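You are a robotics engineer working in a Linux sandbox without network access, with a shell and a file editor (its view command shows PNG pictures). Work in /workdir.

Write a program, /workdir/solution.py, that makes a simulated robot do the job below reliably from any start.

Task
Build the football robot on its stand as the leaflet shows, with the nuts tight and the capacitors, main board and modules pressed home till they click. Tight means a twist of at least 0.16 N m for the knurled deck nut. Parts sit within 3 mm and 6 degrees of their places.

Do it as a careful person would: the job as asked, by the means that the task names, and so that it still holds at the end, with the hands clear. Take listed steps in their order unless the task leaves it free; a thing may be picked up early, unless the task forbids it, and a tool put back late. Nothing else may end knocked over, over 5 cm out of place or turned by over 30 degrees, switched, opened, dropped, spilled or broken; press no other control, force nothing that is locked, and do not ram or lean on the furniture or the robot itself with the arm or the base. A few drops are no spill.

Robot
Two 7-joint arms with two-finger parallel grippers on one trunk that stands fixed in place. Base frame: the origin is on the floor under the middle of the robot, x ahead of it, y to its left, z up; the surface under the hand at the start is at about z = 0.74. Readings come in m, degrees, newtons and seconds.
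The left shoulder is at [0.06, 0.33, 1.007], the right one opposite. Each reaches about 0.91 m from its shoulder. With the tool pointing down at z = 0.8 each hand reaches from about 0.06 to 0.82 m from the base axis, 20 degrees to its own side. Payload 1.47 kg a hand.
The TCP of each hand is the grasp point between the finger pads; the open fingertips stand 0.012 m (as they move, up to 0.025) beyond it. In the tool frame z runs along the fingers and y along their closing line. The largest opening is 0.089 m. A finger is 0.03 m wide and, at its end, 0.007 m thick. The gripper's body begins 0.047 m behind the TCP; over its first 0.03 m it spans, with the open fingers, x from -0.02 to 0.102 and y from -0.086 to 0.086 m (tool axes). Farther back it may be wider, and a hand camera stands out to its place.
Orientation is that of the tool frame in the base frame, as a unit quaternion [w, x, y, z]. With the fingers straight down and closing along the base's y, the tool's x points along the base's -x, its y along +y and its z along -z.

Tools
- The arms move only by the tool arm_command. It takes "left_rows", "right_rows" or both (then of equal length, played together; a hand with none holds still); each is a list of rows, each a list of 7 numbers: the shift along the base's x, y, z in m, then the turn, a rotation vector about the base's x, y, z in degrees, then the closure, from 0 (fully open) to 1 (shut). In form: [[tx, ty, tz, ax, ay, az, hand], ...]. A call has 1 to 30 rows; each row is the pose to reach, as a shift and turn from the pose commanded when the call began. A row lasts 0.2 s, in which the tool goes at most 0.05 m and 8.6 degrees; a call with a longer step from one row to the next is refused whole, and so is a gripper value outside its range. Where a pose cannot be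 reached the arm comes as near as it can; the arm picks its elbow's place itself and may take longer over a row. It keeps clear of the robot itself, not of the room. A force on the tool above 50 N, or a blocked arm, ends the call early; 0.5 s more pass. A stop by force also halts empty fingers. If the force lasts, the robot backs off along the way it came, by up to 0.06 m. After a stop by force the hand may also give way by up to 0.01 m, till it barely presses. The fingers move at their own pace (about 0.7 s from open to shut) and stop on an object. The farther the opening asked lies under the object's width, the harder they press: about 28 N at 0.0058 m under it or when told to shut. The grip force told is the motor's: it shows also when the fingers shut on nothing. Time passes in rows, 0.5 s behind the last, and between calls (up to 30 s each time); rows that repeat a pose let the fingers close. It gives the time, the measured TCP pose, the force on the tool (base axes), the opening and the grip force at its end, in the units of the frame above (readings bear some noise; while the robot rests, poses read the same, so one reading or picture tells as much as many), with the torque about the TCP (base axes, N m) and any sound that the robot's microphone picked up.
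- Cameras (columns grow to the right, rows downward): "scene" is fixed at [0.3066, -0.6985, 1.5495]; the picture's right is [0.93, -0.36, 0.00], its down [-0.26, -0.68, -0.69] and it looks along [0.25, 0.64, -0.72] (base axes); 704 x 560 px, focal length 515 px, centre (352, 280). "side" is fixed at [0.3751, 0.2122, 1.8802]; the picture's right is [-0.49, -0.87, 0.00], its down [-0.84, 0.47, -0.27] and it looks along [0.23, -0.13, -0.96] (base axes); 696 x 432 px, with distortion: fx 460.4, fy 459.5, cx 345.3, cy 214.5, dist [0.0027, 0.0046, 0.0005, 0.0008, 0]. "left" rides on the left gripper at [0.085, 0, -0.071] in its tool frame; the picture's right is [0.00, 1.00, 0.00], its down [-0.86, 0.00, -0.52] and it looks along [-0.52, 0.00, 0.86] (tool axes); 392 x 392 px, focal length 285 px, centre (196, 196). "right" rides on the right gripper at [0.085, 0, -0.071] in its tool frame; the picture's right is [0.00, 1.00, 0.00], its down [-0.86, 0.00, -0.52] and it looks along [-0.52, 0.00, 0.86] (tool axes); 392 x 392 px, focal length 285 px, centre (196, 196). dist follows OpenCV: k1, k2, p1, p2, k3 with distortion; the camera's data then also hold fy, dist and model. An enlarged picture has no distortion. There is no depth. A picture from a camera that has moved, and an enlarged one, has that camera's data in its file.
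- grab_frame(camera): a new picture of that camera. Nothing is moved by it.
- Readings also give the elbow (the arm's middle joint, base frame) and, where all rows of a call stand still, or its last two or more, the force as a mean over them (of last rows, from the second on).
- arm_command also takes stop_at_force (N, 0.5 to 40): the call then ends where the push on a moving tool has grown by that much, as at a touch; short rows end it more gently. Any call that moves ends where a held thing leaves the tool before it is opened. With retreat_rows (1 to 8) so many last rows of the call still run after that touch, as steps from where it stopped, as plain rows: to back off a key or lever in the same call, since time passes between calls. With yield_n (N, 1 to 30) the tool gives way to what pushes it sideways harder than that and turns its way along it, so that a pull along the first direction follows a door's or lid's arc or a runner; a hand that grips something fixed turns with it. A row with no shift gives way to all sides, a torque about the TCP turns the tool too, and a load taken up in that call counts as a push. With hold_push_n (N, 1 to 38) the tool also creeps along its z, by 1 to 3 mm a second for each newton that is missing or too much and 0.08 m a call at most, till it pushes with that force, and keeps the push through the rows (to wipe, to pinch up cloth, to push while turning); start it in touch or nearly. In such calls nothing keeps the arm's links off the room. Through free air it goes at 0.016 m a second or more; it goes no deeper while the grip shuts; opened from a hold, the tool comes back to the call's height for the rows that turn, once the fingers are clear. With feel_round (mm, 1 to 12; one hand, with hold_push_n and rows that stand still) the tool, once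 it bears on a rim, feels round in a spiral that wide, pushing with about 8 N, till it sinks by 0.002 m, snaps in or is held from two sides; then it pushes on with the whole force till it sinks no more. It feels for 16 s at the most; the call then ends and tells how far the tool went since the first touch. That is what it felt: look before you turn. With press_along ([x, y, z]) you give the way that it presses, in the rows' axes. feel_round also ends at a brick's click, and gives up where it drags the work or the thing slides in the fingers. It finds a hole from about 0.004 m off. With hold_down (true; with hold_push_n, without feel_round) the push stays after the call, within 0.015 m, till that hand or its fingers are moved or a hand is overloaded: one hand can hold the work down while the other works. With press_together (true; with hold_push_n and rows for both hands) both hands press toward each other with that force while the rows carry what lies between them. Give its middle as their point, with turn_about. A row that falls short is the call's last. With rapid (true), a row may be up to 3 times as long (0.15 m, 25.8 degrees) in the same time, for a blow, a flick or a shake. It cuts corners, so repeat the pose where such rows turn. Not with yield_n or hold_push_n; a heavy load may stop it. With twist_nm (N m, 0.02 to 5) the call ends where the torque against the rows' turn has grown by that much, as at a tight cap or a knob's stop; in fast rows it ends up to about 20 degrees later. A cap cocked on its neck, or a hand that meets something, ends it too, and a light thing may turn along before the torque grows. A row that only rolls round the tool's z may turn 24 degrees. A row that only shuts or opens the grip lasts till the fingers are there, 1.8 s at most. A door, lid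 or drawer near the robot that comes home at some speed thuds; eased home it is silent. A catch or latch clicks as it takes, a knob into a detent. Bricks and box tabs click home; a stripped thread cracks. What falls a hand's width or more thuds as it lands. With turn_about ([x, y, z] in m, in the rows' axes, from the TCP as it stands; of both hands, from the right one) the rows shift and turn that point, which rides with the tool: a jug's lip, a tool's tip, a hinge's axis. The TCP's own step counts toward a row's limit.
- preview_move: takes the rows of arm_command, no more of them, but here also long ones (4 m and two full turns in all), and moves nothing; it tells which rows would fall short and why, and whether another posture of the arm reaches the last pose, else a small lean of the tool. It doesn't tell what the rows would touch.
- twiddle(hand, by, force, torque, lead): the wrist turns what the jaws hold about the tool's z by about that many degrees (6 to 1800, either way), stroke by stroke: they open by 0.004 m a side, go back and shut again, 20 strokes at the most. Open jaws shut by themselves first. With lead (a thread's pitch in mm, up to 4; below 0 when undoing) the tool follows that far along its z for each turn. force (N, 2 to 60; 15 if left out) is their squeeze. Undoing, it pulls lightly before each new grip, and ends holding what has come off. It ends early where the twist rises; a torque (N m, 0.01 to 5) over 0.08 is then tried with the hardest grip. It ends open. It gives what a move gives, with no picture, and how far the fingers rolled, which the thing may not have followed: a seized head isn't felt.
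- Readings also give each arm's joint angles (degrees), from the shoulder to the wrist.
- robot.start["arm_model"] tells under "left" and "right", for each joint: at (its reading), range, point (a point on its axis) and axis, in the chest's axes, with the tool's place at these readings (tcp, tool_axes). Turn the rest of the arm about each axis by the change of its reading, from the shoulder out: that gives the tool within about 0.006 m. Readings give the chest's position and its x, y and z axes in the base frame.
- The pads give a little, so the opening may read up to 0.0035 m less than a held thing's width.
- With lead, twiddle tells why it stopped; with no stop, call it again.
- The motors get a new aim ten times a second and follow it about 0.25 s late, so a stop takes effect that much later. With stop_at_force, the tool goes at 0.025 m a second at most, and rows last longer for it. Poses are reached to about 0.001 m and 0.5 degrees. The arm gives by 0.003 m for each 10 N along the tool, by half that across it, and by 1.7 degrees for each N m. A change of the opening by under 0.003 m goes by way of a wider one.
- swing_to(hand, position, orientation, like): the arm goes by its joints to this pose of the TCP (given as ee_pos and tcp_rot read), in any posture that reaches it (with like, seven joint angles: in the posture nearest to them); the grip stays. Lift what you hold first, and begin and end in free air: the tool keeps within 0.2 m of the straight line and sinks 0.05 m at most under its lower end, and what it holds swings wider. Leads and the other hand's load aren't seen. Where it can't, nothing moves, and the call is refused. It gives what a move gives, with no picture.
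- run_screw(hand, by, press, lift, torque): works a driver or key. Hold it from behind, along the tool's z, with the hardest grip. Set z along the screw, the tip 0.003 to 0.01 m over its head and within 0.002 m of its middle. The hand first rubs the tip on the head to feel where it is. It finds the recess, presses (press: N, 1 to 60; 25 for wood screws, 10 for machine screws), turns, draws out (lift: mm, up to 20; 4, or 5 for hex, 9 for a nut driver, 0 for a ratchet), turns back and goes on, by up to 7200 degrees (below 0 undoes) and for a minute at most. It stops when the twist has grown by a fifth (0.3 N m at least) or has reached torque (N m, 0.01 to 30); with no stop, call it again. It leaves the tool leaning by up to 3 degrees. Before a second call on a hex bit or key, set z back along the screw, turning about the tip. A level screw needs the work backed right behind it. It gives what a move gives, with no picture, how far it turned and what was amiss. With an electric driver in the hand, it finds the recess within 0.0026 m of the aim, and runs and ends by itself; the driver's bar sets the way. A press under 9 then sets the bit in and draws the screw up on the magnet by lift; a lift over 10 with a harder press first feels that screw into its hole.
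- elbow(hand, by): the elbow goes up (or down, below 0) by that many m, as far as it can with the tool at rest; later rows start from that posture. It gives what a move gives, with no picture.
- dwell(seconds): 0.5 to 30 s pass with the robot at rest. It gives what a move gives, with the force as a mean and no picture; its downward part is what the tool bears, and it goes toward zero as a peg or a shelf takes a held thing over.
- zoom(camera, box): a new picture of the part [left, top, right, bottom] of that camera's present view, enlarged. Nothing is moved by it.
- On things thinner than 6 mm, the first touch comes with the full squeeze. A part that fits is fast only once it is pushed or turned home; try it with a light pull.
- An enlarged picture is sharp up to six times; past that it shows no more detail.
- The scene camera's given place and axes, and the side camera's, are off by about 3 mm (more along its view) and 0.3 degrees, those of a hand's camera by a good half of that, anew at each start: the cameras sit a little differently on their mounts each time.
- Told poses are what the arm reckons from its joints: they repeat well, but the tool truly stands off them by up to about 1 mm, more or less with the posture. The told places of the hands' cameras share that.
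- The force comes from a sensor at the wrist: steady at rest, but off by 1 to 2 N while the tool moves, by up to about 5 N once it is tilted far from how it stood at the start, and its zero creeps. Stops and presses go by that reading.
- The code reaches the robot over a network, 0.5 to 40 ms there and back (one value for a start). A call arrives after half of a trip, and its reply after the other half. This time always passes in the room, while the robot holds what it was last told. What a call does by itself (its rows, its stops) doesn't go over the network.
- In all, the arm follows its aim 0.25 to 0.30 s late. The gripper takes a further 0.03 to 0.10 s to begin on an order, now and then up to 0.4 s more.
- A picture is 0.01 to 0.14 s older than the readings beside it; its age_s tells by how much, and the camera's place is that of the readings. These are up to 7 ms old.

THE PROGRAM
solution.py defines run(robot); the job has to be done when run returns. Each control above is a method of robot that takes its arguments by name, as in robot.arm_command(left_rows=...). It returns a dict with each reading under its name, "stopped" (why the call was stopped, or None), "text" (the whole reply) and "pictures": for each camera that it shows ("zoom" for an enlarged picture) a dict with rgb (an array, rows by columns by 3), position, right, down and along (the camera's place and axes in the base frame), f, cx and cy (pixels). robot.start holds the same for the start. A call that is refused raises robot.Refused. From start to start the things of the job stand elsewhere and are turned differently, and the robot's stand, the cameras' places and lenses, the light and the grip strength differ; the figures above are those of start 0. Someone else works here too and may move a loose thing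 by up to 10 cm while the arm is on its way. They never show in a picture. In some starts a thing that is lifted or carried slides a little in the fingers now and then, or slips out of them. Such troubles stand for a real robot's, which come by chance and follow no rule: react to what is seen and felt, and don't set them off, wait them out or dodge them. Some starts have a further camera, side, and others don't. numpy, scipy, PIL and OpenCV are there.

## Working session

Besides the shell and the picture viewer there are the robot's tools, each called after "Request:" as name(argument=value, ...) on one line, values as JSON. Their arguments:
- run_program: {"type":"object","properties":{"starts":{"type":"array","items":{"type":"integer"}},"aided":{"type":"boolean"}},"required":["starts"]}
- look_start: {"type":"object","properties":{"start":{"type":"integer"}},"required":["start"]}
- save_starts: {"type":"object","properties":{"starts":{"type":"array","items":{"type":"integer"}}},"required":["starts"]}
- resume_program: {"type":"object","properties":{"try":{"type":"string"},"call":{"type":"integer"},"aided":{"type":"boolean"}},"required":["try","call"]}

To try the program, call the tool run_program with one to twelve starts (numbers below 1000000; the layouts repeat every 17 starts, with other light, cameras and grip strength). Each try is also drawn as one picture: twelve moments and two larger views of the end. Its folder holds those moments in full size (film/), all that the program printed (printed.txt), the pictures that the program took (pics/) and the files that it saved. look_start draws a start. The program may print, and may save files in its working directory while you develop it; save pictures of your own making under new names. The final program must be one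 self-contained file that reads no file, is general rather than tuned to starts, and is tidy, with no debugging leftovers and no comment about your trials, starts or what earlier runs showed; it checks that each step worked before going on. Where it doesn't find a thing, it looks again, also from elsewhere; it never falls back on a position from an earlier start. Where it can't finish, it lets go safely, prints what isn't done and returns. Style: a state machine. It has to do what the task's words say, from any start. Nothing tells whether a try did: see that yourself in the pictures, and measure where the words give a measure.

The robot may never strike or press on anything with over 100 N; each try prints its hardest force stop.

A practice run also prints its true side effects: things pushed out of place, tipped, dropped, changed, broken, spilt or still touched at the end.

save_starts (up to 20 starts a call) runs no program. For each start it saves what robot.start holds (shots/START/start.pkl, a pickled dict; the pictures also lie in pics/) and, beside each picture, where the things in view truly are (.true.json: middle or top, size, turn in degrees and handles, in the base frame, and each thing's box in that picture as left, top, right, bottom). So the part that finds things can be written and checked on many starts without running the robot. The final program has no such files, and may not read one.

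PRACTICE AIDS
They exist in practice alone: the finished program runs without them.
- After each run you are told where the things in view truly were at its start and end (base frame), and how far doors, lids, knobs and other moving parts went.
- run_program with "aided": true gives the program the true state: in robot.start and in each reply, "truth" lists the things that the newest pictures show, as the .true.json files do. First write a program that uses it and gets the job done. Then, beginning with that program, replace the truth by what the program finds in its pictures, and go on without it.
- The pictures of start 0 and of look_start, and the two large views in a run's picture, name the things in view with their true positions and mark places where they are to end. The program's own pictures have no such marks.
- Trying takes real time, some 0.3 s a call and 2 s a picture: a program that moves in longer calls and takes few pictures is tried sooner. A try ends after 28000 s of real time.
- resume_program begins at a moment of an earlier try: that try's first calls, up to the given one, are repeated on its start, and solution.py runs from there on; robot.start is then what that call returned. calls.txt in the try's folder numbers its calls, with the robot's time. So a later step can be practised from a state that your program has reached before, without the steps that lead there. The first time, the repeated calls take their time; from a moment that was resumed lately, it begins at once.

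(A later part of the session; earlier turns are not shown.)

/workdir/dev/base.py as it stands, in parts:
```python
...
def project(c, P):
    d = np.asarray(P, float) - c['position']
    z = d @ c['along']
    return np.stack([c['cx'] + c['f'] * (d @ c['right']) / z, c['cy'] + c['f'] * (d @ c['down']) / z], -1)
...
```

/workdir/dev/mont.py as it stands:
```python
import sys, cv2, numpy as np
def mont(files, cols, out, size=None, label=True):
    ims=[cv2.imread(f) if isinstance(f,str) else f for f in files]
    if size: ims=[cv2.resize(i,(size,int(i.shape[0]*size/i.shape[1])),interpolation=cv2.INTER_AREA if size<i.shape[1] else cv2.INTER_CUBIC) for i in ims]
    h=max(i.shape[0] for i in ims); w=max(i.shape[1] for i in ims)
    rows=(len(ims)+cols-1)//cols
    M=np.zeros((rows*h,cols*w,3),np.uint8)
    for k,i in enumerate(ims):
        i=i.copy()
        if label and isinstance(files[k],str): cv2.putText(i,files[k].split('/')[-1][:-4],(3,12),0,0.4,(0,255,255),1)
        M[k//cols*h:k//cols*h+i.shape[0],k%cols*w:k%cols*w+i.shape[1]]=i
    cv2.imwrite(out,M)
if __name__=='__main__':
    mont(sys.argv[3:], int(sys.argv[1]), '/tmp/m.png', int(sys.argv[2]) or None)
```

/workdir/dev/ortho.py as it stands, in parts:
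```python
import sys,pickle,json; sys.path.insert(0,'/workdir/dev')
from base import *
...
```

View /tmp/m.png

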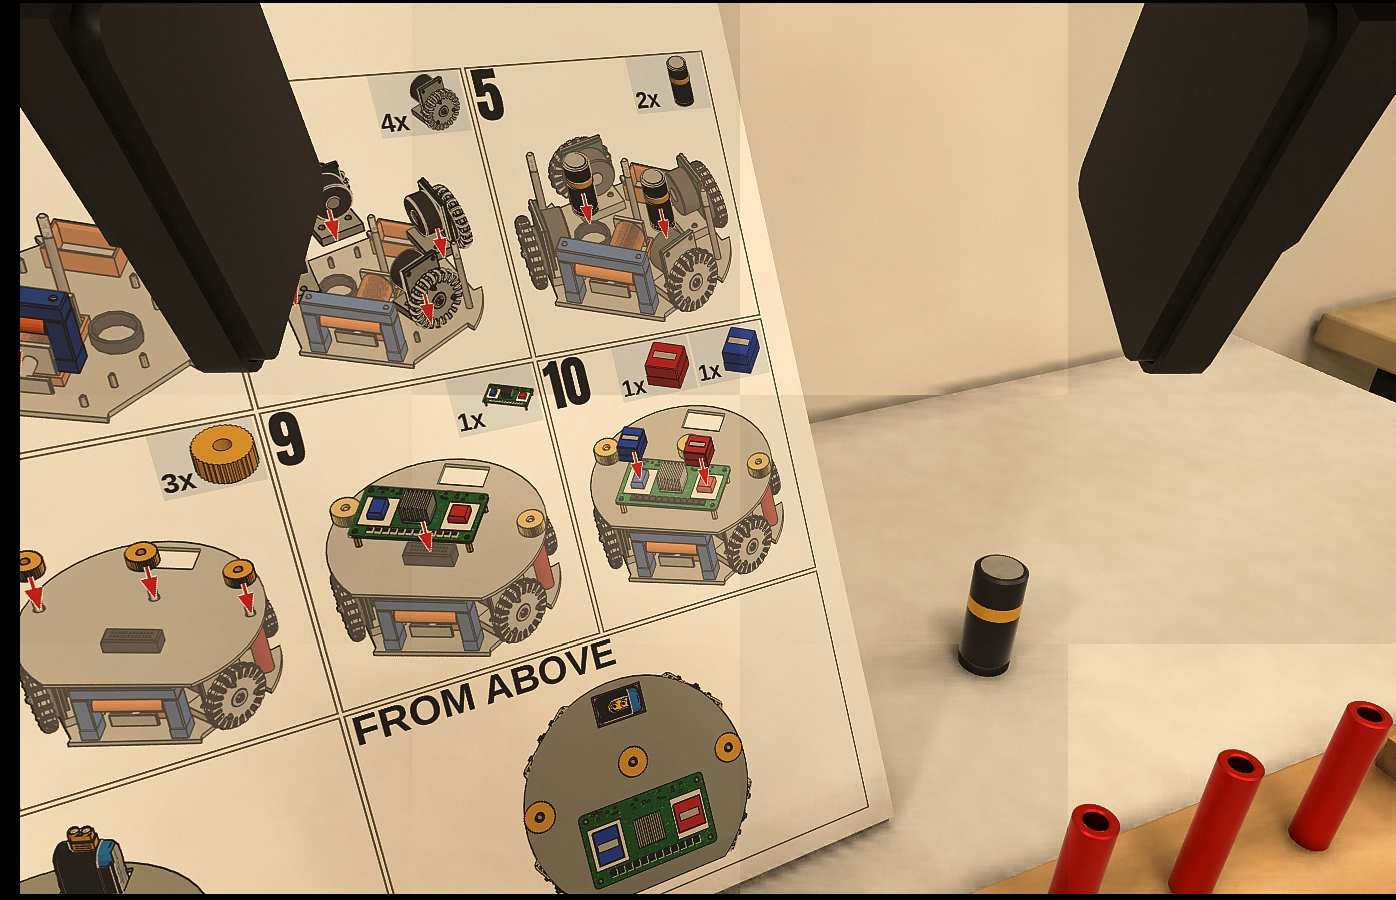

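```bash
cd /workdir; mkdir -p src
cat > src/10_geometry.py <<'EOF'
import functools
import itertools

import cv2
import numpy as np
from scipy import ndimage
from scipy.spatial import ConvexHull, cKDTree
from scipy.spatial.transform import Rotation

# ---------------------------------------------------------------- geometry

X, Y, Z = np.eye(3)


def unit(v):
    v = np.asarray(v, float)
    return v / np.maximum(np.linalg.norm(v, axis=-1, keepdims=True), 1e-12)


def pose(at=(0, 0, 0), rot=None):
    """A 4 x 4 pose from a place and a rotation matrix."""
    T = np.eye(4)
    T[:3, 3] = at
    if rot is not None:
        T[:3, :3] = rot
    return T


def shift(x=0.0, y=0.0, z=0.0):
    return pose((x, y, z))


def turn(axis, degrees=1.0):
    """The pose that turns about an axis through the origin."""
    return pose(rot=Rotation.from_rotvec(np.asarray(axis, float) * degrees, degrees=True).as_matrix())


def inv(T):
    return pose(-T[:3, :3].T @ T[:3, 3], T[:3, :3].T)


def apply(T, points):
    return np.asarray(points, float) @ T[:3, :3].T + T[:3, 3]


def rotvec(T):
    return Rotation.from_matrix(T[:3, :3]).as_rotvec(degrees=True)


def nudge(T, step):
    """T shifted by step[:3] and turned about its own origin by the rotation vector step[3:]."""
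    return pose(T[:3, 3] + step[:3], turn(step[3:])[:3, :3] @ T[:3, :3])


def offset(T, ref):
    """The step that nudges ref onto T."""
    return np.r_[T[:3, 3] - ref[:3, 3], rotvec(T @ inv(ref))]


def apart(A, B):
    """Distance and angle between two poses."""
    step = offset(A, B)
    return np.linalg.norm(step[:3]), np.linalg.norm(step[3:])


def angle(a, b):
    return np.degrees(np.arccos(np.clip(unit(a) @ unit(b), -1, 1)))


def swing(a, b):
    """The shortest turn that takes direction a to direction b."""
    return turn(unit(np.cross(a, b)), angle(a, b))


def heading(v):
    return np.degrees(np.arctan2(v[1], v[0]))


def arc(radius, start, stop, count):
    a = np.radians(np.linspace(start, stop, count))
    return radius * np.c_[np.cos(a), np.sin(a)]


def spread(lo, hi, step):
    """The middles of equal pieces of about that length."""
    count = int(abs(hi - lo) / step + 0.937) or 1
    return lo + (hi - lo) * (np.arange(count) + 0.5) / count


# ---------------------------------------------------------------- solid models

class Solid:
    """A convex prism of one paint: a counter-clockwise outline swept from lo to hi along a frame's z."""

    def __init__(self, outline, lo, hi, paint, frame=np.eye(4), bevel=0.0, radius=None):
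        self.outline, self.lo, self.hi = np.asarray(outline, float), lo, hi
        self.paint, self.frame, self.bevel, self.radius = paint, frame, bevel, radius
        self.sides = np.roll(self.outline, -1, 0) - self.outline
        self.normals = unit(np.c_[self.sides[:, 1], -self.sides[:, 0], np.zeros(len(self.sides))])

    def moved(self, T):
        return Solid(self.outline, self.lo, self.hi, self.paint, T @ self.frame, self.bevel, self.radius)

    def planes(self):
        normals = np.r_[self.normals, [Z, -Z]]
        reach = np.r_[np.sum(self.normals[:, :2] * self.outline, 1), self.hi, -self.lo]
        normals = normals @ self.frame[:3, :3].T
        return np.c_[normals, reach + normals @ self.frame[:3, 3]]

    def corners(self):
        return apply(self.frame, [[*p, z] for p in self.outline for z in (self.lo, self.hi)])

    def rim(self, step):
        """Places round the outline, with their outward normals."""
        if self.radius:
            a = spread(0, 2 * np.pi, min(step / self.radius, 0.6))
            return [(self.radius * n, n) for n in np.c_[np.cos(a), np.sin(a), 0 * a]]
        return [(np.r_[p + side * s, 0], n) for p, side, n in zip(self.outline, self.sides, self.normals)
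                for s in spread(0, 1, step / np.linalg.norm(side))]

    def edges(self, step):
        """Rows of: centre of rounding, tangent, both face normals (zero on a rod's side), rounding radius."""
        b, rows = self.bevel, []
        flat = self.hi - self.lo < 0.3
        for p, n in self.rim(step):
            for z, up in ((self.hi, Z),) if flat else ((self.lo, -Z), (self.hi, Z)):
                rows.append([*(p + z * Z - b * (n + up)), *np.cross(Z, n), *n, *up, b])
        for z in () if flat else spread(self.lo + b, self.hi - b, step):
            if self.radius:
                rows += [[0, 0, z, 0, 0, way, 0, 0, 0, 0, 0, 0, self.radius] for way in (1, -1)]
                continue
            for p, n, m in zip(self.outline, self.normals, np.roll(self.normals, 1, 0)):
                if n @ m < 0.9:
                    rows.append([*(np.r_[p, z] - b * (n + m)), *Z, *n, *m, b])
        rows = np.array(rows)
        rows[:, :12] = (rows[:, :12].reshape(-1, 3) @ self.frame[:3, :3].T).reshape(-1, 12)
        rows[:, :3] += self.frame[:3, 3]
        return rows

    def skin(self, step):
        """Rows of: a point of the surface, its normal, the area that it stands for."""
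        rim, heights = self.rim(step), spread(self.lo, self.hi, step)
        area = np.linalg.norm(self.sides, axis=1).sum() * (self.hi - self.lo) / len(rim) / len(heights)
        rows = [[*(p + z * Z), *n, area] for p, n in rim for z in heights] if area > 0.1 * step else []
        (x0, y0), (x1, y1) = self.outline.min(0), self.outline.max(0)
        grid = np.array([[x, y] for x in spread(x0, x1, step) for y in spread(y0, y1, step)])
        inside = grid[(grid @ self.normals[:, :2].T <= np.sum(self.normals[:, :2] * self.outline, 1)).all(1)]
        area = (x1 - x0) * (y1 - y0) / len(grid)
        rows += [[*p, z, *up, area] for p in inside for z, up in ((self.lo, -Z), (self.hi, Z))]
        rows = np.array(rows).reshape(-1, 7)
        return np.c_[apply(self.frame, rows[:, :3]), rows[:, 3:6] @ self.frame[:3, :3].T, rows[:, 6]]


def span(extent):
    """A pair of limits; one number stands for a width about zero."""
    return (-extent / 2, extent / 2) if np.isscalar(extent) else tuple(sorted(extent))


def box(xs, ys, zs, paint, bevel=0.0):
    (x0, x1), (y0, y1) = span(xs), span(ys)
    return Solid([[x0, y0], [x1, y0], [x1, y1], [x0, y1]], *span(zs), paint, bevel=bevel)


def rod(axis, through, diameter, ends, paint, bevel=0.0):
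    """A cylinder through a point; its ends are measured from there along the axis."""
    count = 8 if diameter < 8 else 14 if diameter < 30 else 22
    outline = arc(diameter / (1 + np.cos(np.pi / count)), 0, 360, count + 1)[:-1]
    frame = pose(through) @ (turn(X, 180) if axis[2] == -1 else swing(Z, axis))
    return Solid(outline, *span(ends), paint, frame, bevel, diameter / 2)


def patch(xs, ys, z, paint):
    return box(xs, ys, (z - 0.05, z + 0.05), paint)


def spot(axis, at, diameter, paint):
    return rod(axis, at, diameter, 0.1, paint)


def fence(xs, ys, wall, height, paint):
    """Four walls round a pocket."""
    (x0, x1), (y0, y1), zs = span(xs), span(ys), (0, height)
    return [box((x0 - wall, x1 + wall), ends, zs, paint) for ends in ((y0 - wall, y0), (y1, y1 + wall))] + \
           [box(ends, ys, zs, paint) for ends in ((x0 - wall, x0), (x1, x1 + wall))]


def placed(T, solids):
    return [s.moved(T) for s in solids]


class Shape:
    """Solids that move as one, with the samples that fitting and clearance checks need."""

    def __init__(self, solids, step=2.0):
        self.solids, self.step = solids, step
        planes = [s.planes() for s in solids]
        self.planes = np.concatenate(planes)
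        self.first = np.cumsum([0] + [len(p) for p in planes[:-1]])
        self.paints = np.array([PAINT_NAMES.index(s.paint) for s in solids])
        corners = np.concatenate([s.corners() for s in solids])
        self.corners = corners[ConvexHull(corners).vertices]
        self.middle = (corners.min(0) + corners.max(0)) / 2
        self.radius = np.linalg.norm(corners - self.middle, axis=1).max()

    @functools.cached_property
    def edges(self):
        """Edge samples and the solid of each."""
        rows = [s.edges(self.step) for s in self.solids]
        return np.concatenate(rows), np.repeat(np.arange(len(rows)), [len(r) for r in rows])

    @functools.cached_property
    def skin(self):
        """Surface samples that lie open, and the paint of each."""
        rows = [s.skin(1.6 * self.step) for s in self.solids]
        paints = np.repeat(self.paints, [len(r) for r in rows])
        rows = np.concatenate(rows)
        lies_open = self.distance(rows[:, :3] + 0.02 * rows[:, 3:6]) > 0
        return rows[lies_open], paints[lies_open]

    @functools.cached_property
    def cloud(self):
        return np.r_[self.skin[0][:, :3], self.corners]

    def distance(self, points):
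        """About how far points lie outside the shape; below zero inside."""
        beyond = points @ self.planes[:, :3].T - self.planes[:, 3]
        return np.maximum.reduceat(beyond, self.first, 1).min(1)

    def cast(self, origins, rays):
        """Distance to the first hit of each ray (inf where none) and the solid that is hit."""
        planes = self.planes.astype(np.float32)
        slope = rays.astype(np.float32) @ planes[:, :3].T
        slope[np.abs(slope) < 1e-7] = 1e-7
        t = (planes[:, 3] - np.atleast_2d(origins).astype(np.float32) @ planes[:, :3].T) / slope
        enter = np.maximum.reduceat(np.where(slope < 0, t, -np.inf), self.first, 1)
        leave = np.minimum.reduceat(np.where(slope > 0, t, np.inf), self.first, 1)
        enter[(enter > leave) | (enter < 0)] = np.inf
        return enter.min(1), enter.argmin(1)


EOF
cat > src/30_vision.py <<'EOF'
# ---------------------------------------------------------------- pictures and edge fitting

class Picture:
    """A hand camera's picture; its pose is the told one, corrected by what is known of the mount."""

    def __init__(self, data, mount, blockers=()):
        self.rgb, self.mount, self.blockers = data["rgb"], mount, list(blockers)
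        self.f, self.centre = data["f"], np.array([data["cx"], data["cy"]]) - 0.5
        axes = Rotation.from_matrix(np.array([data["right"], data["down"], data["along"]]).T)
        self.told = pose(np.array(data["position"]) * 1000, axes.as_matrix())

    @property
    def pose(self):
        return self.told @ self.mount.error

    @functools.cached_property
    def smooth(self):
        return cv2.GaussianBlur(self.rgb.astype(np.float32), (0, 0), 0.8)

    def project(self, points):
        """Pixels and depths of points in the base frame."""
        local = apply(inv(self.pose), points)
        depth = np.maximum(local[..., 2], 1.0)
        return self.centre + self.f * local[..., :2] / depth[..., None], depth

    def shows(self, pixels, margin=2):
        return ((pixels > margin) & (pixels < np.array(self.rgb.shape[1::-1]) - 1 - margin)).all(-1)

    def rays(self, pixels):
        flat = (np.asarray(pixels, float) - self.centre) / self.f
        return unit(np.concatenate([flat, np.ones_like(flat[..., :1])], -1)) @ self.pose[:3, :3].T


class Mount:
    """How a hand camera sits off its told place, and how it renders the table's colour."""

    def __init__(self):
        self.error = np.eye(4)
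        self.tint = np.zeros(2)


def first_hit(bodies, eye, rays):
    """Distance, paint and solid (of the first body only, else -1) where rays meet placed shapes."""
    far, paint, solid = np.full(len(rays), np.inf), np.full(len(rays), -1), np.full(len(rays), -1)
    for k, (shape, T) in enumerate(bodies):
        to_middle = apply(T, shape.middle) - eye
        near = np.flatnonzero(np.linalg.norm(np.cross(rays, to_middle), axis=1) < shape.radius)
        if len(near):
            hit, which = shape.cast(apply(inv(T), eye), rays[near] @ T[:3, :3])
            closer = hit < far[near] - 0.01
            near, which = near[closer], which[closer]
            far[near], paint[near], solid[near] = hit[closer], shape.paints[which], -1 if k else which
    return far, paint, solid


class Outline:
    """The edges of a placed shape that one picture should show, and the contrast across them."""

    def __init__(self, picture, shape, T, others=()):
        self.picture, self.shape = picture, shape
        rows, owner = shape.edges
        self.index = np.flatnonzero(picture.shows(picture.project(apply(T, rows[:, :3]))[0], 4))
        points, out, facing = self.locate(T)
        self.index, points, out = self.index[facing > 0], points[facing > 0], out[facing > 0]
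        facing, eye = facing[facing > 0], picture.pose[:3, 3]
        bodies = [(shape, T), *others, *picture.blockers]
        far = np.linalg.norm(points - eye, axis=1)
        _, inner, solid = first_hit(bodies, eye, unit(points - 0.35 * out - eye))
        behind, outer, _ = first_hit(bodies, eye, unit(points + 0.5 * out - eye))
        keep = (solid == owner[self.index]) & (behind > far - 1.5) & (outer != PAINT_NAMES.index("finger"))
        keep &= (inner != outer) | (facing == 2) | (behind > far + 3)
        self.index, inner, outer = self.index[keep], inner[keep], outer[keep]
        contrast = PAINT_RGB[outer] - PAINT_RGB[inner]
        self.signed = np.linalg.norm(contrast, axis=1) > 45
        self.signed &= ~(SHINY[inner] & ~VIVID[outer]) & ~(SHINY[outer] & ~VIVID[inner])
        self.contrast = unit(contrast)
        self.weight = np.where(inner == outer, 0.3, np.where(self.signed, 1.0, 0.6))

    def locate(self, T):
        """Edge points, outward directions across the view, and how many of their two faces show."""
        rows = self.shape.edges[0][self.index]
        centre, tangent, n1, n2 = rows[:, :3], rows[:, 3:6], rows[:, 6:9], rows[:, 9:12]
        view = unit(apply(inv(T), self.picture.pose[:3, 3]) - centre)
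        out = np.cross(tangent, view)
        sideways = np.linalg.norm(out, axis=1) > 0.25
        out = unit(out) * np.where(np.sum(out * (n1 + n2), 1) < 0, -1, 1)[:, None]
        facing = (np.sum(n1 * view, 1) > 0.03).astype(int) + (np.sum(n2 * view, 1) > 0.03) + ~n1.any(1)
        points = centre + rows[:, 12:] * np.where(facing[:, None] == 2, unit(n1 + n2), out)
        return apply(T, points), out @ T[:3, :3].T, facing * sideways

    def profiles(self, T, reach):
        """Edge points, their directions, offsets along those, and the edge strength (0 to 1) at each."""
        points, out, _ = self.locate(T)
        pixels, depth = self.picture.project(points)
        across = self.picture.project(points + out)[0] - pixels
        grain = max(np.median(depth) / self.picture.f, reach / 22)
        count = int(np.ceil(max(reach, 2.5 * grain) / grain * 1.5))
        offsets = np.arange(-count - 2, count + 3) * grain / 1.5
        along = unit(across[:, ::-1] * [1, -1]) * 0.3 * self.shape.step * np.linalg.norm(across, axis=1)[:, None]
        lines = pixels[:, None] + offsets[:, None] * across[:, None]
        colours = sum(cv2.remap(self.picture.smooth, (lines + k * along[:, None]).astype(np.float32), None,
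                                cv2.INTER_LINEAR, borderMode=cv2.BORDER_REPLICATE) for k in (-1, 0, 1)) / 3
        change = colours[:, 3:-1] - colours[:, 1:-3] + 0.5 * (colours[:, 4:] - colours[:, :-4])
        strength = np.where(self.signed[:, None], np.maximum(np.sum(change * self.contrast[:, None], 2), 0),
                            np.linalg.norm(change, axis=2))
        strength = np.maximum(strength - 6, 0)
        return points, out, offsets[2:-2], strength / (strength + 25)

    def match(self, T, reach):
        """Edge points, their directions, how far off the picture's edges lie, and a weight for each."""
        points, out, offsets, strength = self.profiles(T, reach)
        left, mid, right = strength[:, :-2], strength[:, 1:-1], strength[:, 2:]
        worth = mid * ((mid > left) & (mid >= right)) / (1 + (1.5 * offsets[1:-1] / offsets[-1]) ** 2)
        pick = np.arange(len(points)), worth.argmax(1)
        fine = 0.5 * (left - right)[pick] / np.minimum((left - 2 * mid + right)[pick], -1e-6)
        found = offsets[1:-1][pick[1]] + np.clip(fine, -0.5, 0.5) * (offsets[1] - offsets[0])
        return points, out, found, self.weight * mid[pick] * (worth[pick] > 0)


def outlines(pictures, shape, T, others):
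    found = [Outline(picture, shape, T, others) for picture in pictures]
    return [o for o in found if len(o.index) >= 4]


def levers(points, out, T):
    """How each edge point moves along its direction under a nudge of T."""
    return np.c_[out, np.radians(np.cross(points - T[:3, 3], out))]


EOF
cat > dev/measure.py <<'EOF'
import sys,glob,json,pickle,os; sys.path.insert(0,'/workdir/dev')
from mont import mont
for f in ('10_geometry','15_paints','30_vision'): exec(open(f'/workdir/src/{f}.py').read())
def load(f,mount):
    d=json.load(open(f[:-4]+'.json')); d['rgb']=cv2.imread(f)[...,::-1].copy(); p=Picture(d,mount); p.name=f; return p
def draw(p,bodies,others=(),scale=1,reach=None):
    im=cv2.resize(p.rgb[...,::-1],None,fx=scale,fy=scale,interpolation=cv2.INTER_CUBIC)
    for k,(shape,T) in enumerate(bodies):
        o=Outline(p,shape,T,list(others)+bodies[:k]+bodies[k+1:])
        if not len(o.index): continue
        uv=(p.project(o.locate(T)[0])[0]+.5)*scale-.5
        for q,s,w in zip(uv,o.signed,o.weight):
            cv2.circle(im,tuple(int(round(x*8)) for x in q),7,(0,255,0) if s else (255,0,255) if w>.5 else (255,255,0),-1,cv2.LINE_AA,3)
    return im
def bundle(items,mounts,reaches,freecam=True,freeshape=True,picsig=0.3):
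    """items: dict(build, par, free, T, sig(6), pics)"""
    pics=list({id(p):p for it in items for p in it['pics']}.values())
    for p in pics:
        if not hasattr(p,'told0'): p.told0=p.told.copy()
    for it in items: it.setdefault('T0',it['T'].copy()); it.setdefault('par0',dict(it['par']))
    for reach in reaches:
        n=6*len(mounts)+3*len(pics); cols=[]
        for it in items: cols.append(n); n+=6+(len(it['free']) if freeshape else 0)
        H=np.zeros((n,n)); g=np.zeros(n)
        for it,c0 in zip(items,cols):
            shape=Shape(it['build'](**it['par']),it.get('step',1.5)); T=it['T']; alt=[]
            if freeshape: alt=[Shape(it['build'](**{**it['par'],k:it['par'][k]+1e-4}),it.get('step',1.5)) for k in it['free']]
            res=[]
            for o in outlines(it['pics'],shape,T,()):
                pts,out,s,w=o.match(T,reach); w=w/(1+(s/(reach*.35))**2)**2/0.3**2; res.append(s[w>1])
                J=np.zeros((len(s),n)); J[:,c0:c0+6]=levers(pts,out,T)
                P=o.picture.pose; L=levers(pts,out,P); m=mounts.index(o.picture.mount)
                J[:,6*m:6*m+3]=-L[:,:3]@P[:3,:3]; J[:,6*m+3:6*m+6]=-L[:,3:]@P[:3,:3]
                k=6*len(mounts)+3*[id(p) for p in pics].index(id(o.picture)); J[:,k:k+3]=-out
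                for k,a in enumerate(alt):
                    if len(a.edges[0])!=len(shape.edges[0]): continue
                    o.shape=a; J[:,c0+6+k]=np.clip(np.sum((o.locate(T)[0]-pts)*out,1)/1e-4,-5,5)
                H+=J.T@(J*w[:,None]); g+=J.T@(w*s)
            it['rms']=np.sqrt(np.mean(np.concatenate(res)**2)) if res else -1
            pr=1/np.array(it['sig'],float)**2; H[range(c0,c0+6),range(c0,c0+6)]+=pr; g[c0:c0+6]-=pr*offset(T,it['T0'])
            for k,a in enumerate(alt):
                nm=it['free'][k]; H[c0+6+k,c0+6+k]+=2; g[c0+6+k]-=.1*(it['par'][nm]-it['par0'][nm])
        for m,M in enumerate(mounts):
            pr=1/np.array([1.5]*3+[.17]*3)**2*(20 if freecam else 1e8); H[range(6*m,6*m+6),range(6*m,6*m+6)]+=pr
            if freecam: g[6*m:6*m+6]-=pr*offset(M.error,np.eye(4))
        for k,p in enumerate(pics):
            c=6*len(mounts)+3*k; pr=20/picsig**2; H[range(c,c+3),range(c,c+3)]+=pr; g[c:c+3]-=pr*(p.told[:3,3]-p.told0[:3,3])
        d=np.linalg.solve(H,g)
        for m,M in enumerate(mounts): M.error=M.error@nudge(np.eye(4),d[6*m:6*m+6])
        for k,p in enumerate(pics): c=6*len(mounts)+3*k; p.told[:3,3]+=d[c:c+3]
        for it,c0 in zip(items,cols):
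            it['T']=nudge(it['T'],d[c0:c0+6])
            if freeshape:
                for k,nm in enumerate(it['free']): it['par'][nm]+=d[c0+6+k]
def report(it):
    T=it['T']; print(it['name'],'rms %.2f'%it['rms'],np.round(T[:3,3],1),np.round(Rotation.from_matrix(T[:3,:3]).as_euler('ZYX',degrees=True),1),' '.join(f'{k}={it["par"][k]:.2f}' for k in it['free']))
def tri(obs):
    A=np.zeros((3,3));b=np.zeros(3)
    for p,u,v in obs:
        d=p.rays([u,v]);M=np.eye(3)-np.outer(d,d);A+=M;b+=M@p.pose[:3,3]
    return np.linalg.solve(A,b)
def onz(p,u,v,z):
    d=p.rays([u,v]); e=p.pose[:3,3]; return e+d*(z-e[2])/d[2]
EOF
cat > src/15_paints.py <<'EOF'
PAINTS = dict(metal=(125,120,100), black=(35,32,28), red=(170,25,20), blue=(45,65,140), orange=(175,65,20), yellow=(205,140,35), green=(25,85,35), white=(215,200,170), wood=(180,125,65), teal=(15,85,115), finger=(30,28,25), table=(185,170,145))
PAINT_NAMES = list(PAINTS)
PAINT_RGB = np.array([PAINTS[k] for k in PAINTS], float)
SHINY = np.array([k in ('metal',) for k in PAINTS])
VIVID = np.array([k in ('black','red','blue','orange','green') for k in PAINTS])
EOF
python3 - <<'EOF'
exec(open('/workdir/dev/measure.py').read())
M=Mount(); P=lambda n: load(f'/workdir/runs/004_start13/pics/{n:03d}_zoom.png',M)
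a,b,c,e=P(42),P(44),P(38),P(47)
np.set_printoptions(precision=1,suppress=True)
print('post top',tri([(a,174,360),(b,181,378)]),tri([(a,176,15),(b,173,178)]),tri([(a,152,190),(b,148,298)]))
print('post base',tri([(a,178,318),(b,182,281)]))
print('solframe corner',tri([(a,274,164),(b,278,187)]), tri([(a,177,219),(b,177,227)]))
print('stand corner screw',tri([(a,347,343),(b,320,277)]))
print('bat',tri([(a,50,154),(b,44,196)]))
z=762
for n,(u,v) in dict(ring=(193,133),ring2=(193,248),p1=(299,137),p2=(264,118),p3=(230,97),p4=(141,109),p5=(113,137),f1=(314,113),f2=(314,271),n1=(220,57),n2=(143,62),n3=(67,143)).items(): print(n,onz(a,u,v,z))
for n,(u,v) in dict(a=(35,29),b=(360,29),c=(35,354)).items(): print(n,onz(a,u,v,749))
k=P(49)
for n,(u,v) in dict(h1=(194,50),h2=(192,342),h3=(164,196),w1=(58,160),w2=(101,232),back=(44,196),fl=(348,96),top=(200,29)).items(): print(n,onz(k,u,v,743))
for n,(u,v) in dict(a=(255,158),b=(283,237)).items(): print(n,onz(k,u,v,755))
k,l=P(69),P(64)
print('board',tri([(k,94,36),(l,80,82)]),tri([(k,248,24),(l,256,73)]),tri([(k,118,332),(l,125,292)]),tri([(k,268,323),(l,261,288)]))
print('sink',tri([(k,140,150),(l,139,210)]),tri([(k,222,224),(l,219,260)]))
print('blue',tri([(k,143,58),(l,135,112)]),tri([(k,205,91),(l,205,139)]))
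print('red',tri([(k,166,275),(P(60),233,170)]),tri([(k,215,316),(P(60),177,138)]))
print('white',onz(k,117,29,752.5),onz(k,231,113,752.5),onz(k,134,251,752.5),onz(k,245,329,752.5), 'pcb',onz(k,76,19,752.5),onz(k,284,338,752.5),'strip',onz(k,93,66,755),onz(k,131,305,755))
EOF
```

```text
post top [544.8 125.6 839.5] [544.2 -24.9 839.9] [556.9  51.2 837.1]
post base [545.6 126.9 767.5]
solframe corner [489.5  35.5 773.8] [546.6  67.7 772.9]
stand corner screw [439.5 147.7 748.5]
bat [616.7  31.  785.2]
ring [537.   16.1 762. ]
ring2 [536.8  85.8 762. ]
p1 [472.7  18.3 762. ]
p2 [494.    6.9 762. ]
p3 [514.6  -5.8 762. ]
p4 [568.6   1.6 762. ]
p5 [585.5  18.6 762. ]
f1 [463.6   3.8 762. ]
f2 [463.4  99.6 762. ]
n1 [520.7 -30.1 762. ]
n2 [567.4 -26.9 762. ]
n3 [613.4  22.3 762. ]
a [637.6 -51.5 749. ]
b [431.2 -51.9 749. ]
c [637.2 155.  749. ]
h1 [564.6 197.9 743. ]
h2 [566.3 349.1 743. ]
h3 [580.4 273.3 743. ]
w1 [635.2 254.4 743. ]
w2 [613.2 291.8 743. ]
back [642.6 273.  743. ]
fl [485. 222. 743.]
top [561.4 187.  743. ]
a [534.6 254.6 755. ]
b [520.8 293.9 755. ]
board [675.3 438.6 753.9] [629.6 435.3 754.7] [669.1 527.5 755.1] [623.5 524.7 755.9]
sink [661.  471.4 769.5] [638.2 492.2 770.4]
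blue [660.9 445.3 758.3] [642.6 454.8 758.5]
red [654.8 508.5 762.1] [640.  520.7 762.7]
white [668.5 436.4 752.5] [634.8 461.3 752.5] [664.2 503.  752.5] [630.3 527.5 752.5] pcb [680.6 433.5 752.5] [618.3 530.4 752.5] strip [675.5 447.4 755. ] [665.2 519.2 755. ]
```

```bash
cd /workdir; cat > dev/shapes0.py <<'EOF'
exec(open('/workdir/dev/measure.py').read())
def tube(at,od,idd,h,paint,bevel=0):
    return [rod(Z,at,od,(0,h),paint,bevel), spot(Z,(at[0],at[1],at[2]+h),idd,'white')]
def ring(x,od,idd,h):
    out=[]
    o=arc(od/2,15,375,13); i=arc(idd/2,15,375,13)
    for k in range(12): out.append(Solid([i[k],o[k],o[k+1],i[k+1]],0,h,'black',shift(x)))
    return out
def chassis(rx=35,rod_=30,rid=23,rh=10,px=75.5,py=8,pc=20,ph=77,pd=6,sx=28.6,sy0=-45.5,sy1=7.6,sw=2,sh=10,bx=36,by0=56,by1=78,bw=2,bh=22,dx=32,dy=-64,ih=8,idm=4,fa=57,fr=58,ba=135,br=58,sp=12,fy=-73.5,nr=70,R=88,th=4,nw=31):
    s=ring(rx,rod_,rid,rh)+ring(-rx,rod_,rid,rh)
    s+=[rod(Z,(x,y,0),pd,(0,ph),'metal') for x,y in((px,py),(-px,py),(0,pc))]
    s+=fence(sx,(sy0,sy1),sw,sh,'orange')+fence(bx,(by0,by1),bw,bh,'orange')
    s+=[rod(Z,(x,dy,0),idm,(0,ih),'metal',.8) for x in(dx,-dx)]
    for a,r in((fa,fr),(-fa,fr),(ba,br),(-ba,br)):
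        s+=placed(turn(Z,a-90),[rod(Z,(r,y,0),idm,(0,ih),'metal',.8) for y in(sp,-sp)])
    def line(a,r): return np.array([np.sin(np.radians(a)),-np.cos(np.radians(a)),r])
    L=[line(0,-fy),line(fa,nr),line(ba,nr),line(180,nr+10),line(-ba,nr),line(-fa,nr)]
    pts=[np.linalg.solve(np.array([L[k][:2],L[(k+1)%6][:2]]),[L[k][2],L[(k+1)%6][2]]) for k in range(6)]
    s.append(Solid(pts,-th,0,'metal'))
    return s
def drive(f0=-12,f1=12,fw=38,fh=8,hs=12,hd=5,p0=9,pw=40,pt=59,g0=6,gw=38,g1=20,g2=58,m0=-11,m1=6,md=35,mz=39,w0=17,w1=26,wd=56,wz=23.5,hub=13,ax=15,wb=2.):
    return [box((f0,f1),fw,(0,fh),'metal'),box((p0,f1),pw,(fh,pt),'metal',.5),box((g0,p0),gw,(g1,g2),'green',.4),rod(X,(0,0,mz),md,(m0,m1),'black',.8),spot(X,(m0,0,mz),hub,'metal'),
      rod(X,(0,0,wz),wd,(w0,w1),'metal',wb),spot(X,(w1,0,wz),ax,'white')]+[spot(Z,(0,y,z),hd,'black') for y in(hs,-hs) for z in(fh,)]+[spot(-Z,(0,y,0),hd,'black') for y in(hs,-hs)]
def solenoid(w=26,l=52,h=28,t=3,bt=3,cd=24,cz=15,k0=-42,k1=-45,kw=34,kz0=8,kz1=22,rd=8):
    return [box(w,l,(0,bt),'metal',.4),box(w,(-l/2,-l/2+t),(0,h),'metal',.5),box(w,(l/2-t,l/2),(0,h),'metal',.5),rod(Y,(0,0,cz),cd,l-2*t,'orange'),rod(Y,(0,0,cz),rd,(k0,-l/2),'metal'),box(kw,(k0,k1),(kz0,kz1),'metal',.5)]
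def dribbler(l=76,w=16,h=54,b0=44,lw=12,rd=14,rz=34,sx=32,bv=.8):
    return [box(l,w,(b0,h),'blue',bv),box((l/2-lw,l/2),w,(0,b0),'blue',.3),box((-l/2,lw-l/2),w,(0,b0),'blue',.3),rod(X,(0,0,rz),rd,l-2*lw,'orange')]+[spot(Z,(x,0,h+.3),4.4,'metal') for x in(sx,-sx)]
def capacitor(d=22,h=50,top=18,b0=30,b1=36,bv=1):
    return [rod(Z,(0,0,0),d,(0,h),'black',bv),spot(Z,(0,0,h),top,'metal'),rod(Z,(0,0,0),d+.2,(b0,b1),'yellow')]
def nut(d=22.5,h=14,hd=6.5): return [rod(Z,(0,0,0),d,(0,h),'yellow'),spot(Z,(0,0,h),hd,'black')]
def sleeve(d=13,h=58,hd=7.5): return [rod(Z,(0,0,0),d,(0,h),'red',.5),spot(Z,(0,0,h),hd,'black')]
def battery(w=34,t=19,h=98,pw=16,pt=8,ph=110,px=0,bv=2,l0=8,l1=50,lx0=-10,lx1=11):
    return [box(w,t,(0,h),'black',bv),box((px-pw/2,px+pw/2),pt,(h,ph),'yellow',1),box((lx0,lx1),(-t/2-.05,-t/2+.05),(l0,l1),'white')]
def module(paint):
    def f(a=22,b=22,h=20,la=15,lb=5.5,bv=.8): return [box(a,b,(0,h),paint,bv),patch(la,lb,h,'white')]
    return f
def deck(R=87.5,fy=-70,th=3,hx=40,hy0=-42,hy1=-28,hh=15,px=75.5,py=8,pc=24,hd=7.5,wx=37,wy0=57,wy1=79):
    a=np.degrees(np.arcsin(fy/R))
    return [Solid(arc(R,a,180-a,48),0,th,'metal'),box(hx,(hy0,hy1),(th,hh),'black'),patch(wx,(wy0,wy1),th,'table')]+[spot(Z,(x,y,th),hd,'table') for x,y in((px,py),(-px,py),(0,pc))]
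def board(l=100,w=56,z0=12,z1=14,sx=22,sy=22,sh=30,sy0=0,bx=-33,ba=10,bb=18,bh=20,rx=33,ra=14,rb=14,wa=25,wb=33,wx=33,py=0,ty0=-25,ty1=-20,tl=72,tz=17,ox=45,oy=23):
    return [box(l,w,(z0,z1),'green'),box(sx,(sy0-sy/2,sy0+sy/2),(z1,sh),'metal'),box((bx-ba/2,bx+ba/2),(py-bb/2,py+bb/2),(z1,bh),'blue',.3),box((rx-ra/2,rx+ra/2),(py-rb/2,py+rb/2),(z1,bh),'red',.3),
       patch((wx-wa/2,wx+wa/2),(py-wb/2,py+wb/2),z1,'white'),patch((-wx-wa/2,-wx+wa/2),(py-wb/2,py+wb/2),z1,'white'),box(tl,(ty0,ty1),(z1,tz),'black')]+[rod(Z,(x,y,0),5,(0,z0),'yellow') for x in(ox,-ox) for y in(oy,-oy)]
import inspect
def item(name,build,T,pics,sig=(9,9,.01,.01,.01,5),fixed=(),**kw):
    par={k:float(v.default) for k,v in inspect.signature(build).parameters.items()}; par.update(kw)
    return dict(name=name,build=build,par=par,free=[k for k in par if k not in fixed],T=T,pics=pics,sig=sig)
EOF
cat > dev/fit0.py <<'EOF'
exec(open('/workdir/dev/shapes0.py').read())
ML,MR=Mount(),Mount()
L=lambda *ns:[load(f'/workdir/runs/004_start13/pics/{n:03d}_zoom.png',ML) for n in ns]
R=lambda *ns:[load(f'/workdir/runs/005_start13/pics/{n:03d}_zoom.png',MR) for n in ns]
at=lambda x,y,z,a: shift(x,y,z)@turn(Z,a)
c=lambda T,p: T@shift(*(-np.array(p,float)))
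items=[item('chassis',chassis,at(537,51,762,-90),L(38,42,44,47)+R(61,63,65,67),(9,9,3,.01,.01,2),fixed=('R','nw')),
 item('drive',drive,c(at(407,352,749,-178),(8,0,0)),L(5,7,9,12,14,16)),
 item('solenoid',solenoid,c(at(409,116,740,25),(0,-9.5,0)),L(28,31,33,36)),
 item('deck',deck,c(at(564,272,740,-91),(0,9,0)),L(49,52,54,58)),
 item('board',board,at(649,480,740,94),L(60,64,66,69),fixed=('sy0',) and ()),
 item('dribbler',dribbler,at(574,-406,740,-7),R(4,6,9,11,15)),
 item('battery',battery,at(497,-157,740,-104),R(18,20,23,25,29)),
 item('cap',capacitor,at(348,-198,740,0),R(31,34)),
 item('nut',nut,at(546,-215,740,0),R(39,18,20,25,29)),
 item('sleeve',sleeve,at(629,-220,749,0),R(41,18)),
]
p=R(50)[0]; q=onz(p,215,203,760); a=heading(onz(p,273,180,760)-onz(p,160,222,760)); items.append(item('red',module('red'),at(q[0],q[1],740,a),R(43,47,50)))
p=R(58)[0]; q=onz(p,173,205,760); a=heading(onz(p,215,165,760)-onz(p,130,238,760)); items.append(item('blue',module('blue'),at(q[0],q[1],740,a),R(52,56,58),a=18,b=26))
bundle(items,[ML,MR],[4,3,3,2,2],freeshape=False)
bundle(items,[ML,MR],[3,2.5,2,2,1.5,1.5,1,1,1,.8,.8,.8])
for it in items: report(it)
print(offset(ML.error,np.eye(4)).round(2),offset(MR.error,np.eye(4)).round(2))
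ims=[]
for it in items:
    for p in it['pics'][:3] if it['name'] in('drive','board','solenoid') else it['pics'][1:3]+it['pics'][4:6] if it['name']=='chassis' else it['pics'][:1]: ims.append(draw(p,[(Shape(it['build'](**it['par']),2),it['T'])]))
mont(ims[:20],5,'/tmp/m.png')
EOF
time python3 dev/fit0.py
```

```text
chassis rms 0.16 [537.4  50.1 762.8] [-90.1   0.    0. ] rx=34.08 rod_=29.72 rid=24.46 rh=13.03 px=75.94 py=8.10 pc=20.72 ph=76.61 pd=5.83 sx=27.92 sy0=-44.85 sy1=6.86 sw=2.65 sh=11.38 bx=38.01 by0=55.82 by1=78.49 bw=0.38 bh=20.97 dx=32.07 dy=-63.98 ih=7.12 idm=3.81 fa=57.36 fr=58.66 ba=134.81 br=56.78 sp=12.06 fy=-73.31 nr=71.57 th=1.96
drive rms 0.13 [415.7 352.8 749. ] [-178.4    0.    -0. ] f0=-11.93 f1=11.95 fw=38.08 fh=10.31 hs=12.03 hd=4.88 p0=8.83 pw=42.10 pt=59.12 g0=8.58 gw=36.60 g1=18.04 g2=57.55 m0=-7.92 m1=9.78 md=35.49 mz=38.46 w0=16.85 w1=26.55 wd=55.87 wz=24.31 hub=10.49 ax=15.00 wb=3.58
solenoid rms 0.11 [405.3 125.4 740. ] [25.2 -0.   0. ] w=25.61 l=52.72 h=27.20 t=4.08 bt=2.61 cd=25.13 cz=14.88 k0=-41.90 k1=-44.46 kw=34.01 kz0=7.70 kz1=20.16 rd=7.67
deck rms 0.12 [555.9 273.  740. ] [-90.6   0.    0. ] R=87.53 fy=-69.85 th=2.16 hx=39.45 hy0=-42.13 hy1=-28.54 hh=16.11 px=75.97 py=10.16 pc=25.17 hd=7.40 wx=37.82 wy0=57.76 wy1=79.49
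board rms 0.11 [649.7 480.7 740. ] [93.8 -0.  -0. ] l=99.88 w=55.94 z0=11.67 z1=13.79 sx=22.11 sy=22.09 sh=30.21 sy0=-0.04 bx=-33.04 ba=11.97 bb=17.87 bh=19.41 rx=32.86 ra=14.99 rb=14.86 wa=26.26 wb=32.24 wx=33.00 py=-0.01 ty0=-23.57 ty1=-18.16 tl=72.97 tz=17.22 ox=45.08 oy=23.25
dribbler rms 0.13 [ 575.3 -406.4  740. ] [-7.1  0.   0. ] l=75.91 w=16.00 h=54.30 b0=42.60 lw=12.01 rd=12.87 rz=31.10 sx=31.99 bv=1.48
battery rms 0.16 [ 498. -157.  740.] [-104.3    0.     0. ] w=34.78 t=18.12 h=95.17 pw=14.79 pt=8.57 ph=108.84 px=0.64 bv=2.06 l0=5.11 l1=47.01 lx0=-11.10 lx1=10.99
cap rms 0.10 [ 348.9 -197.5  740. ] [0. 0. 0.] d=21.96 h=49.79 top=17.11 b0=29.61 b1=35.67 bv=1.41
nut rms 0.16 [ 546.6 -215.   740. ] [0. 0. 0.] d=22.64 h=13.16 hd=6.49
sleeve rms 0.09 [ 629.5 -219.9  749. ] [ 0. -0.  0.] d=12.81 h=57.65 hd=6.77
red rms 0.17 [404.2 -93.6 740. ] [-158.5   -0.     0. ] a=22.75 b=22.75 h=16.00 la=16.05 lb=6.09 bv=0.31
blue rms 0.17 [ 434.2 -269.7  740. ] [31.4  0.   0. ] a=19.80 b=25.74 h=15.47 la=16.09 lb=6.07 bv=0.14
[-0.09 -0.41 -0.49  0.08  0.   -0.05] [ 0.38 -0.7  -0.03 -0.04  0.01 -0.08]
real	1m34.032s
user	1m56.427s
sys	0m0.833s
```

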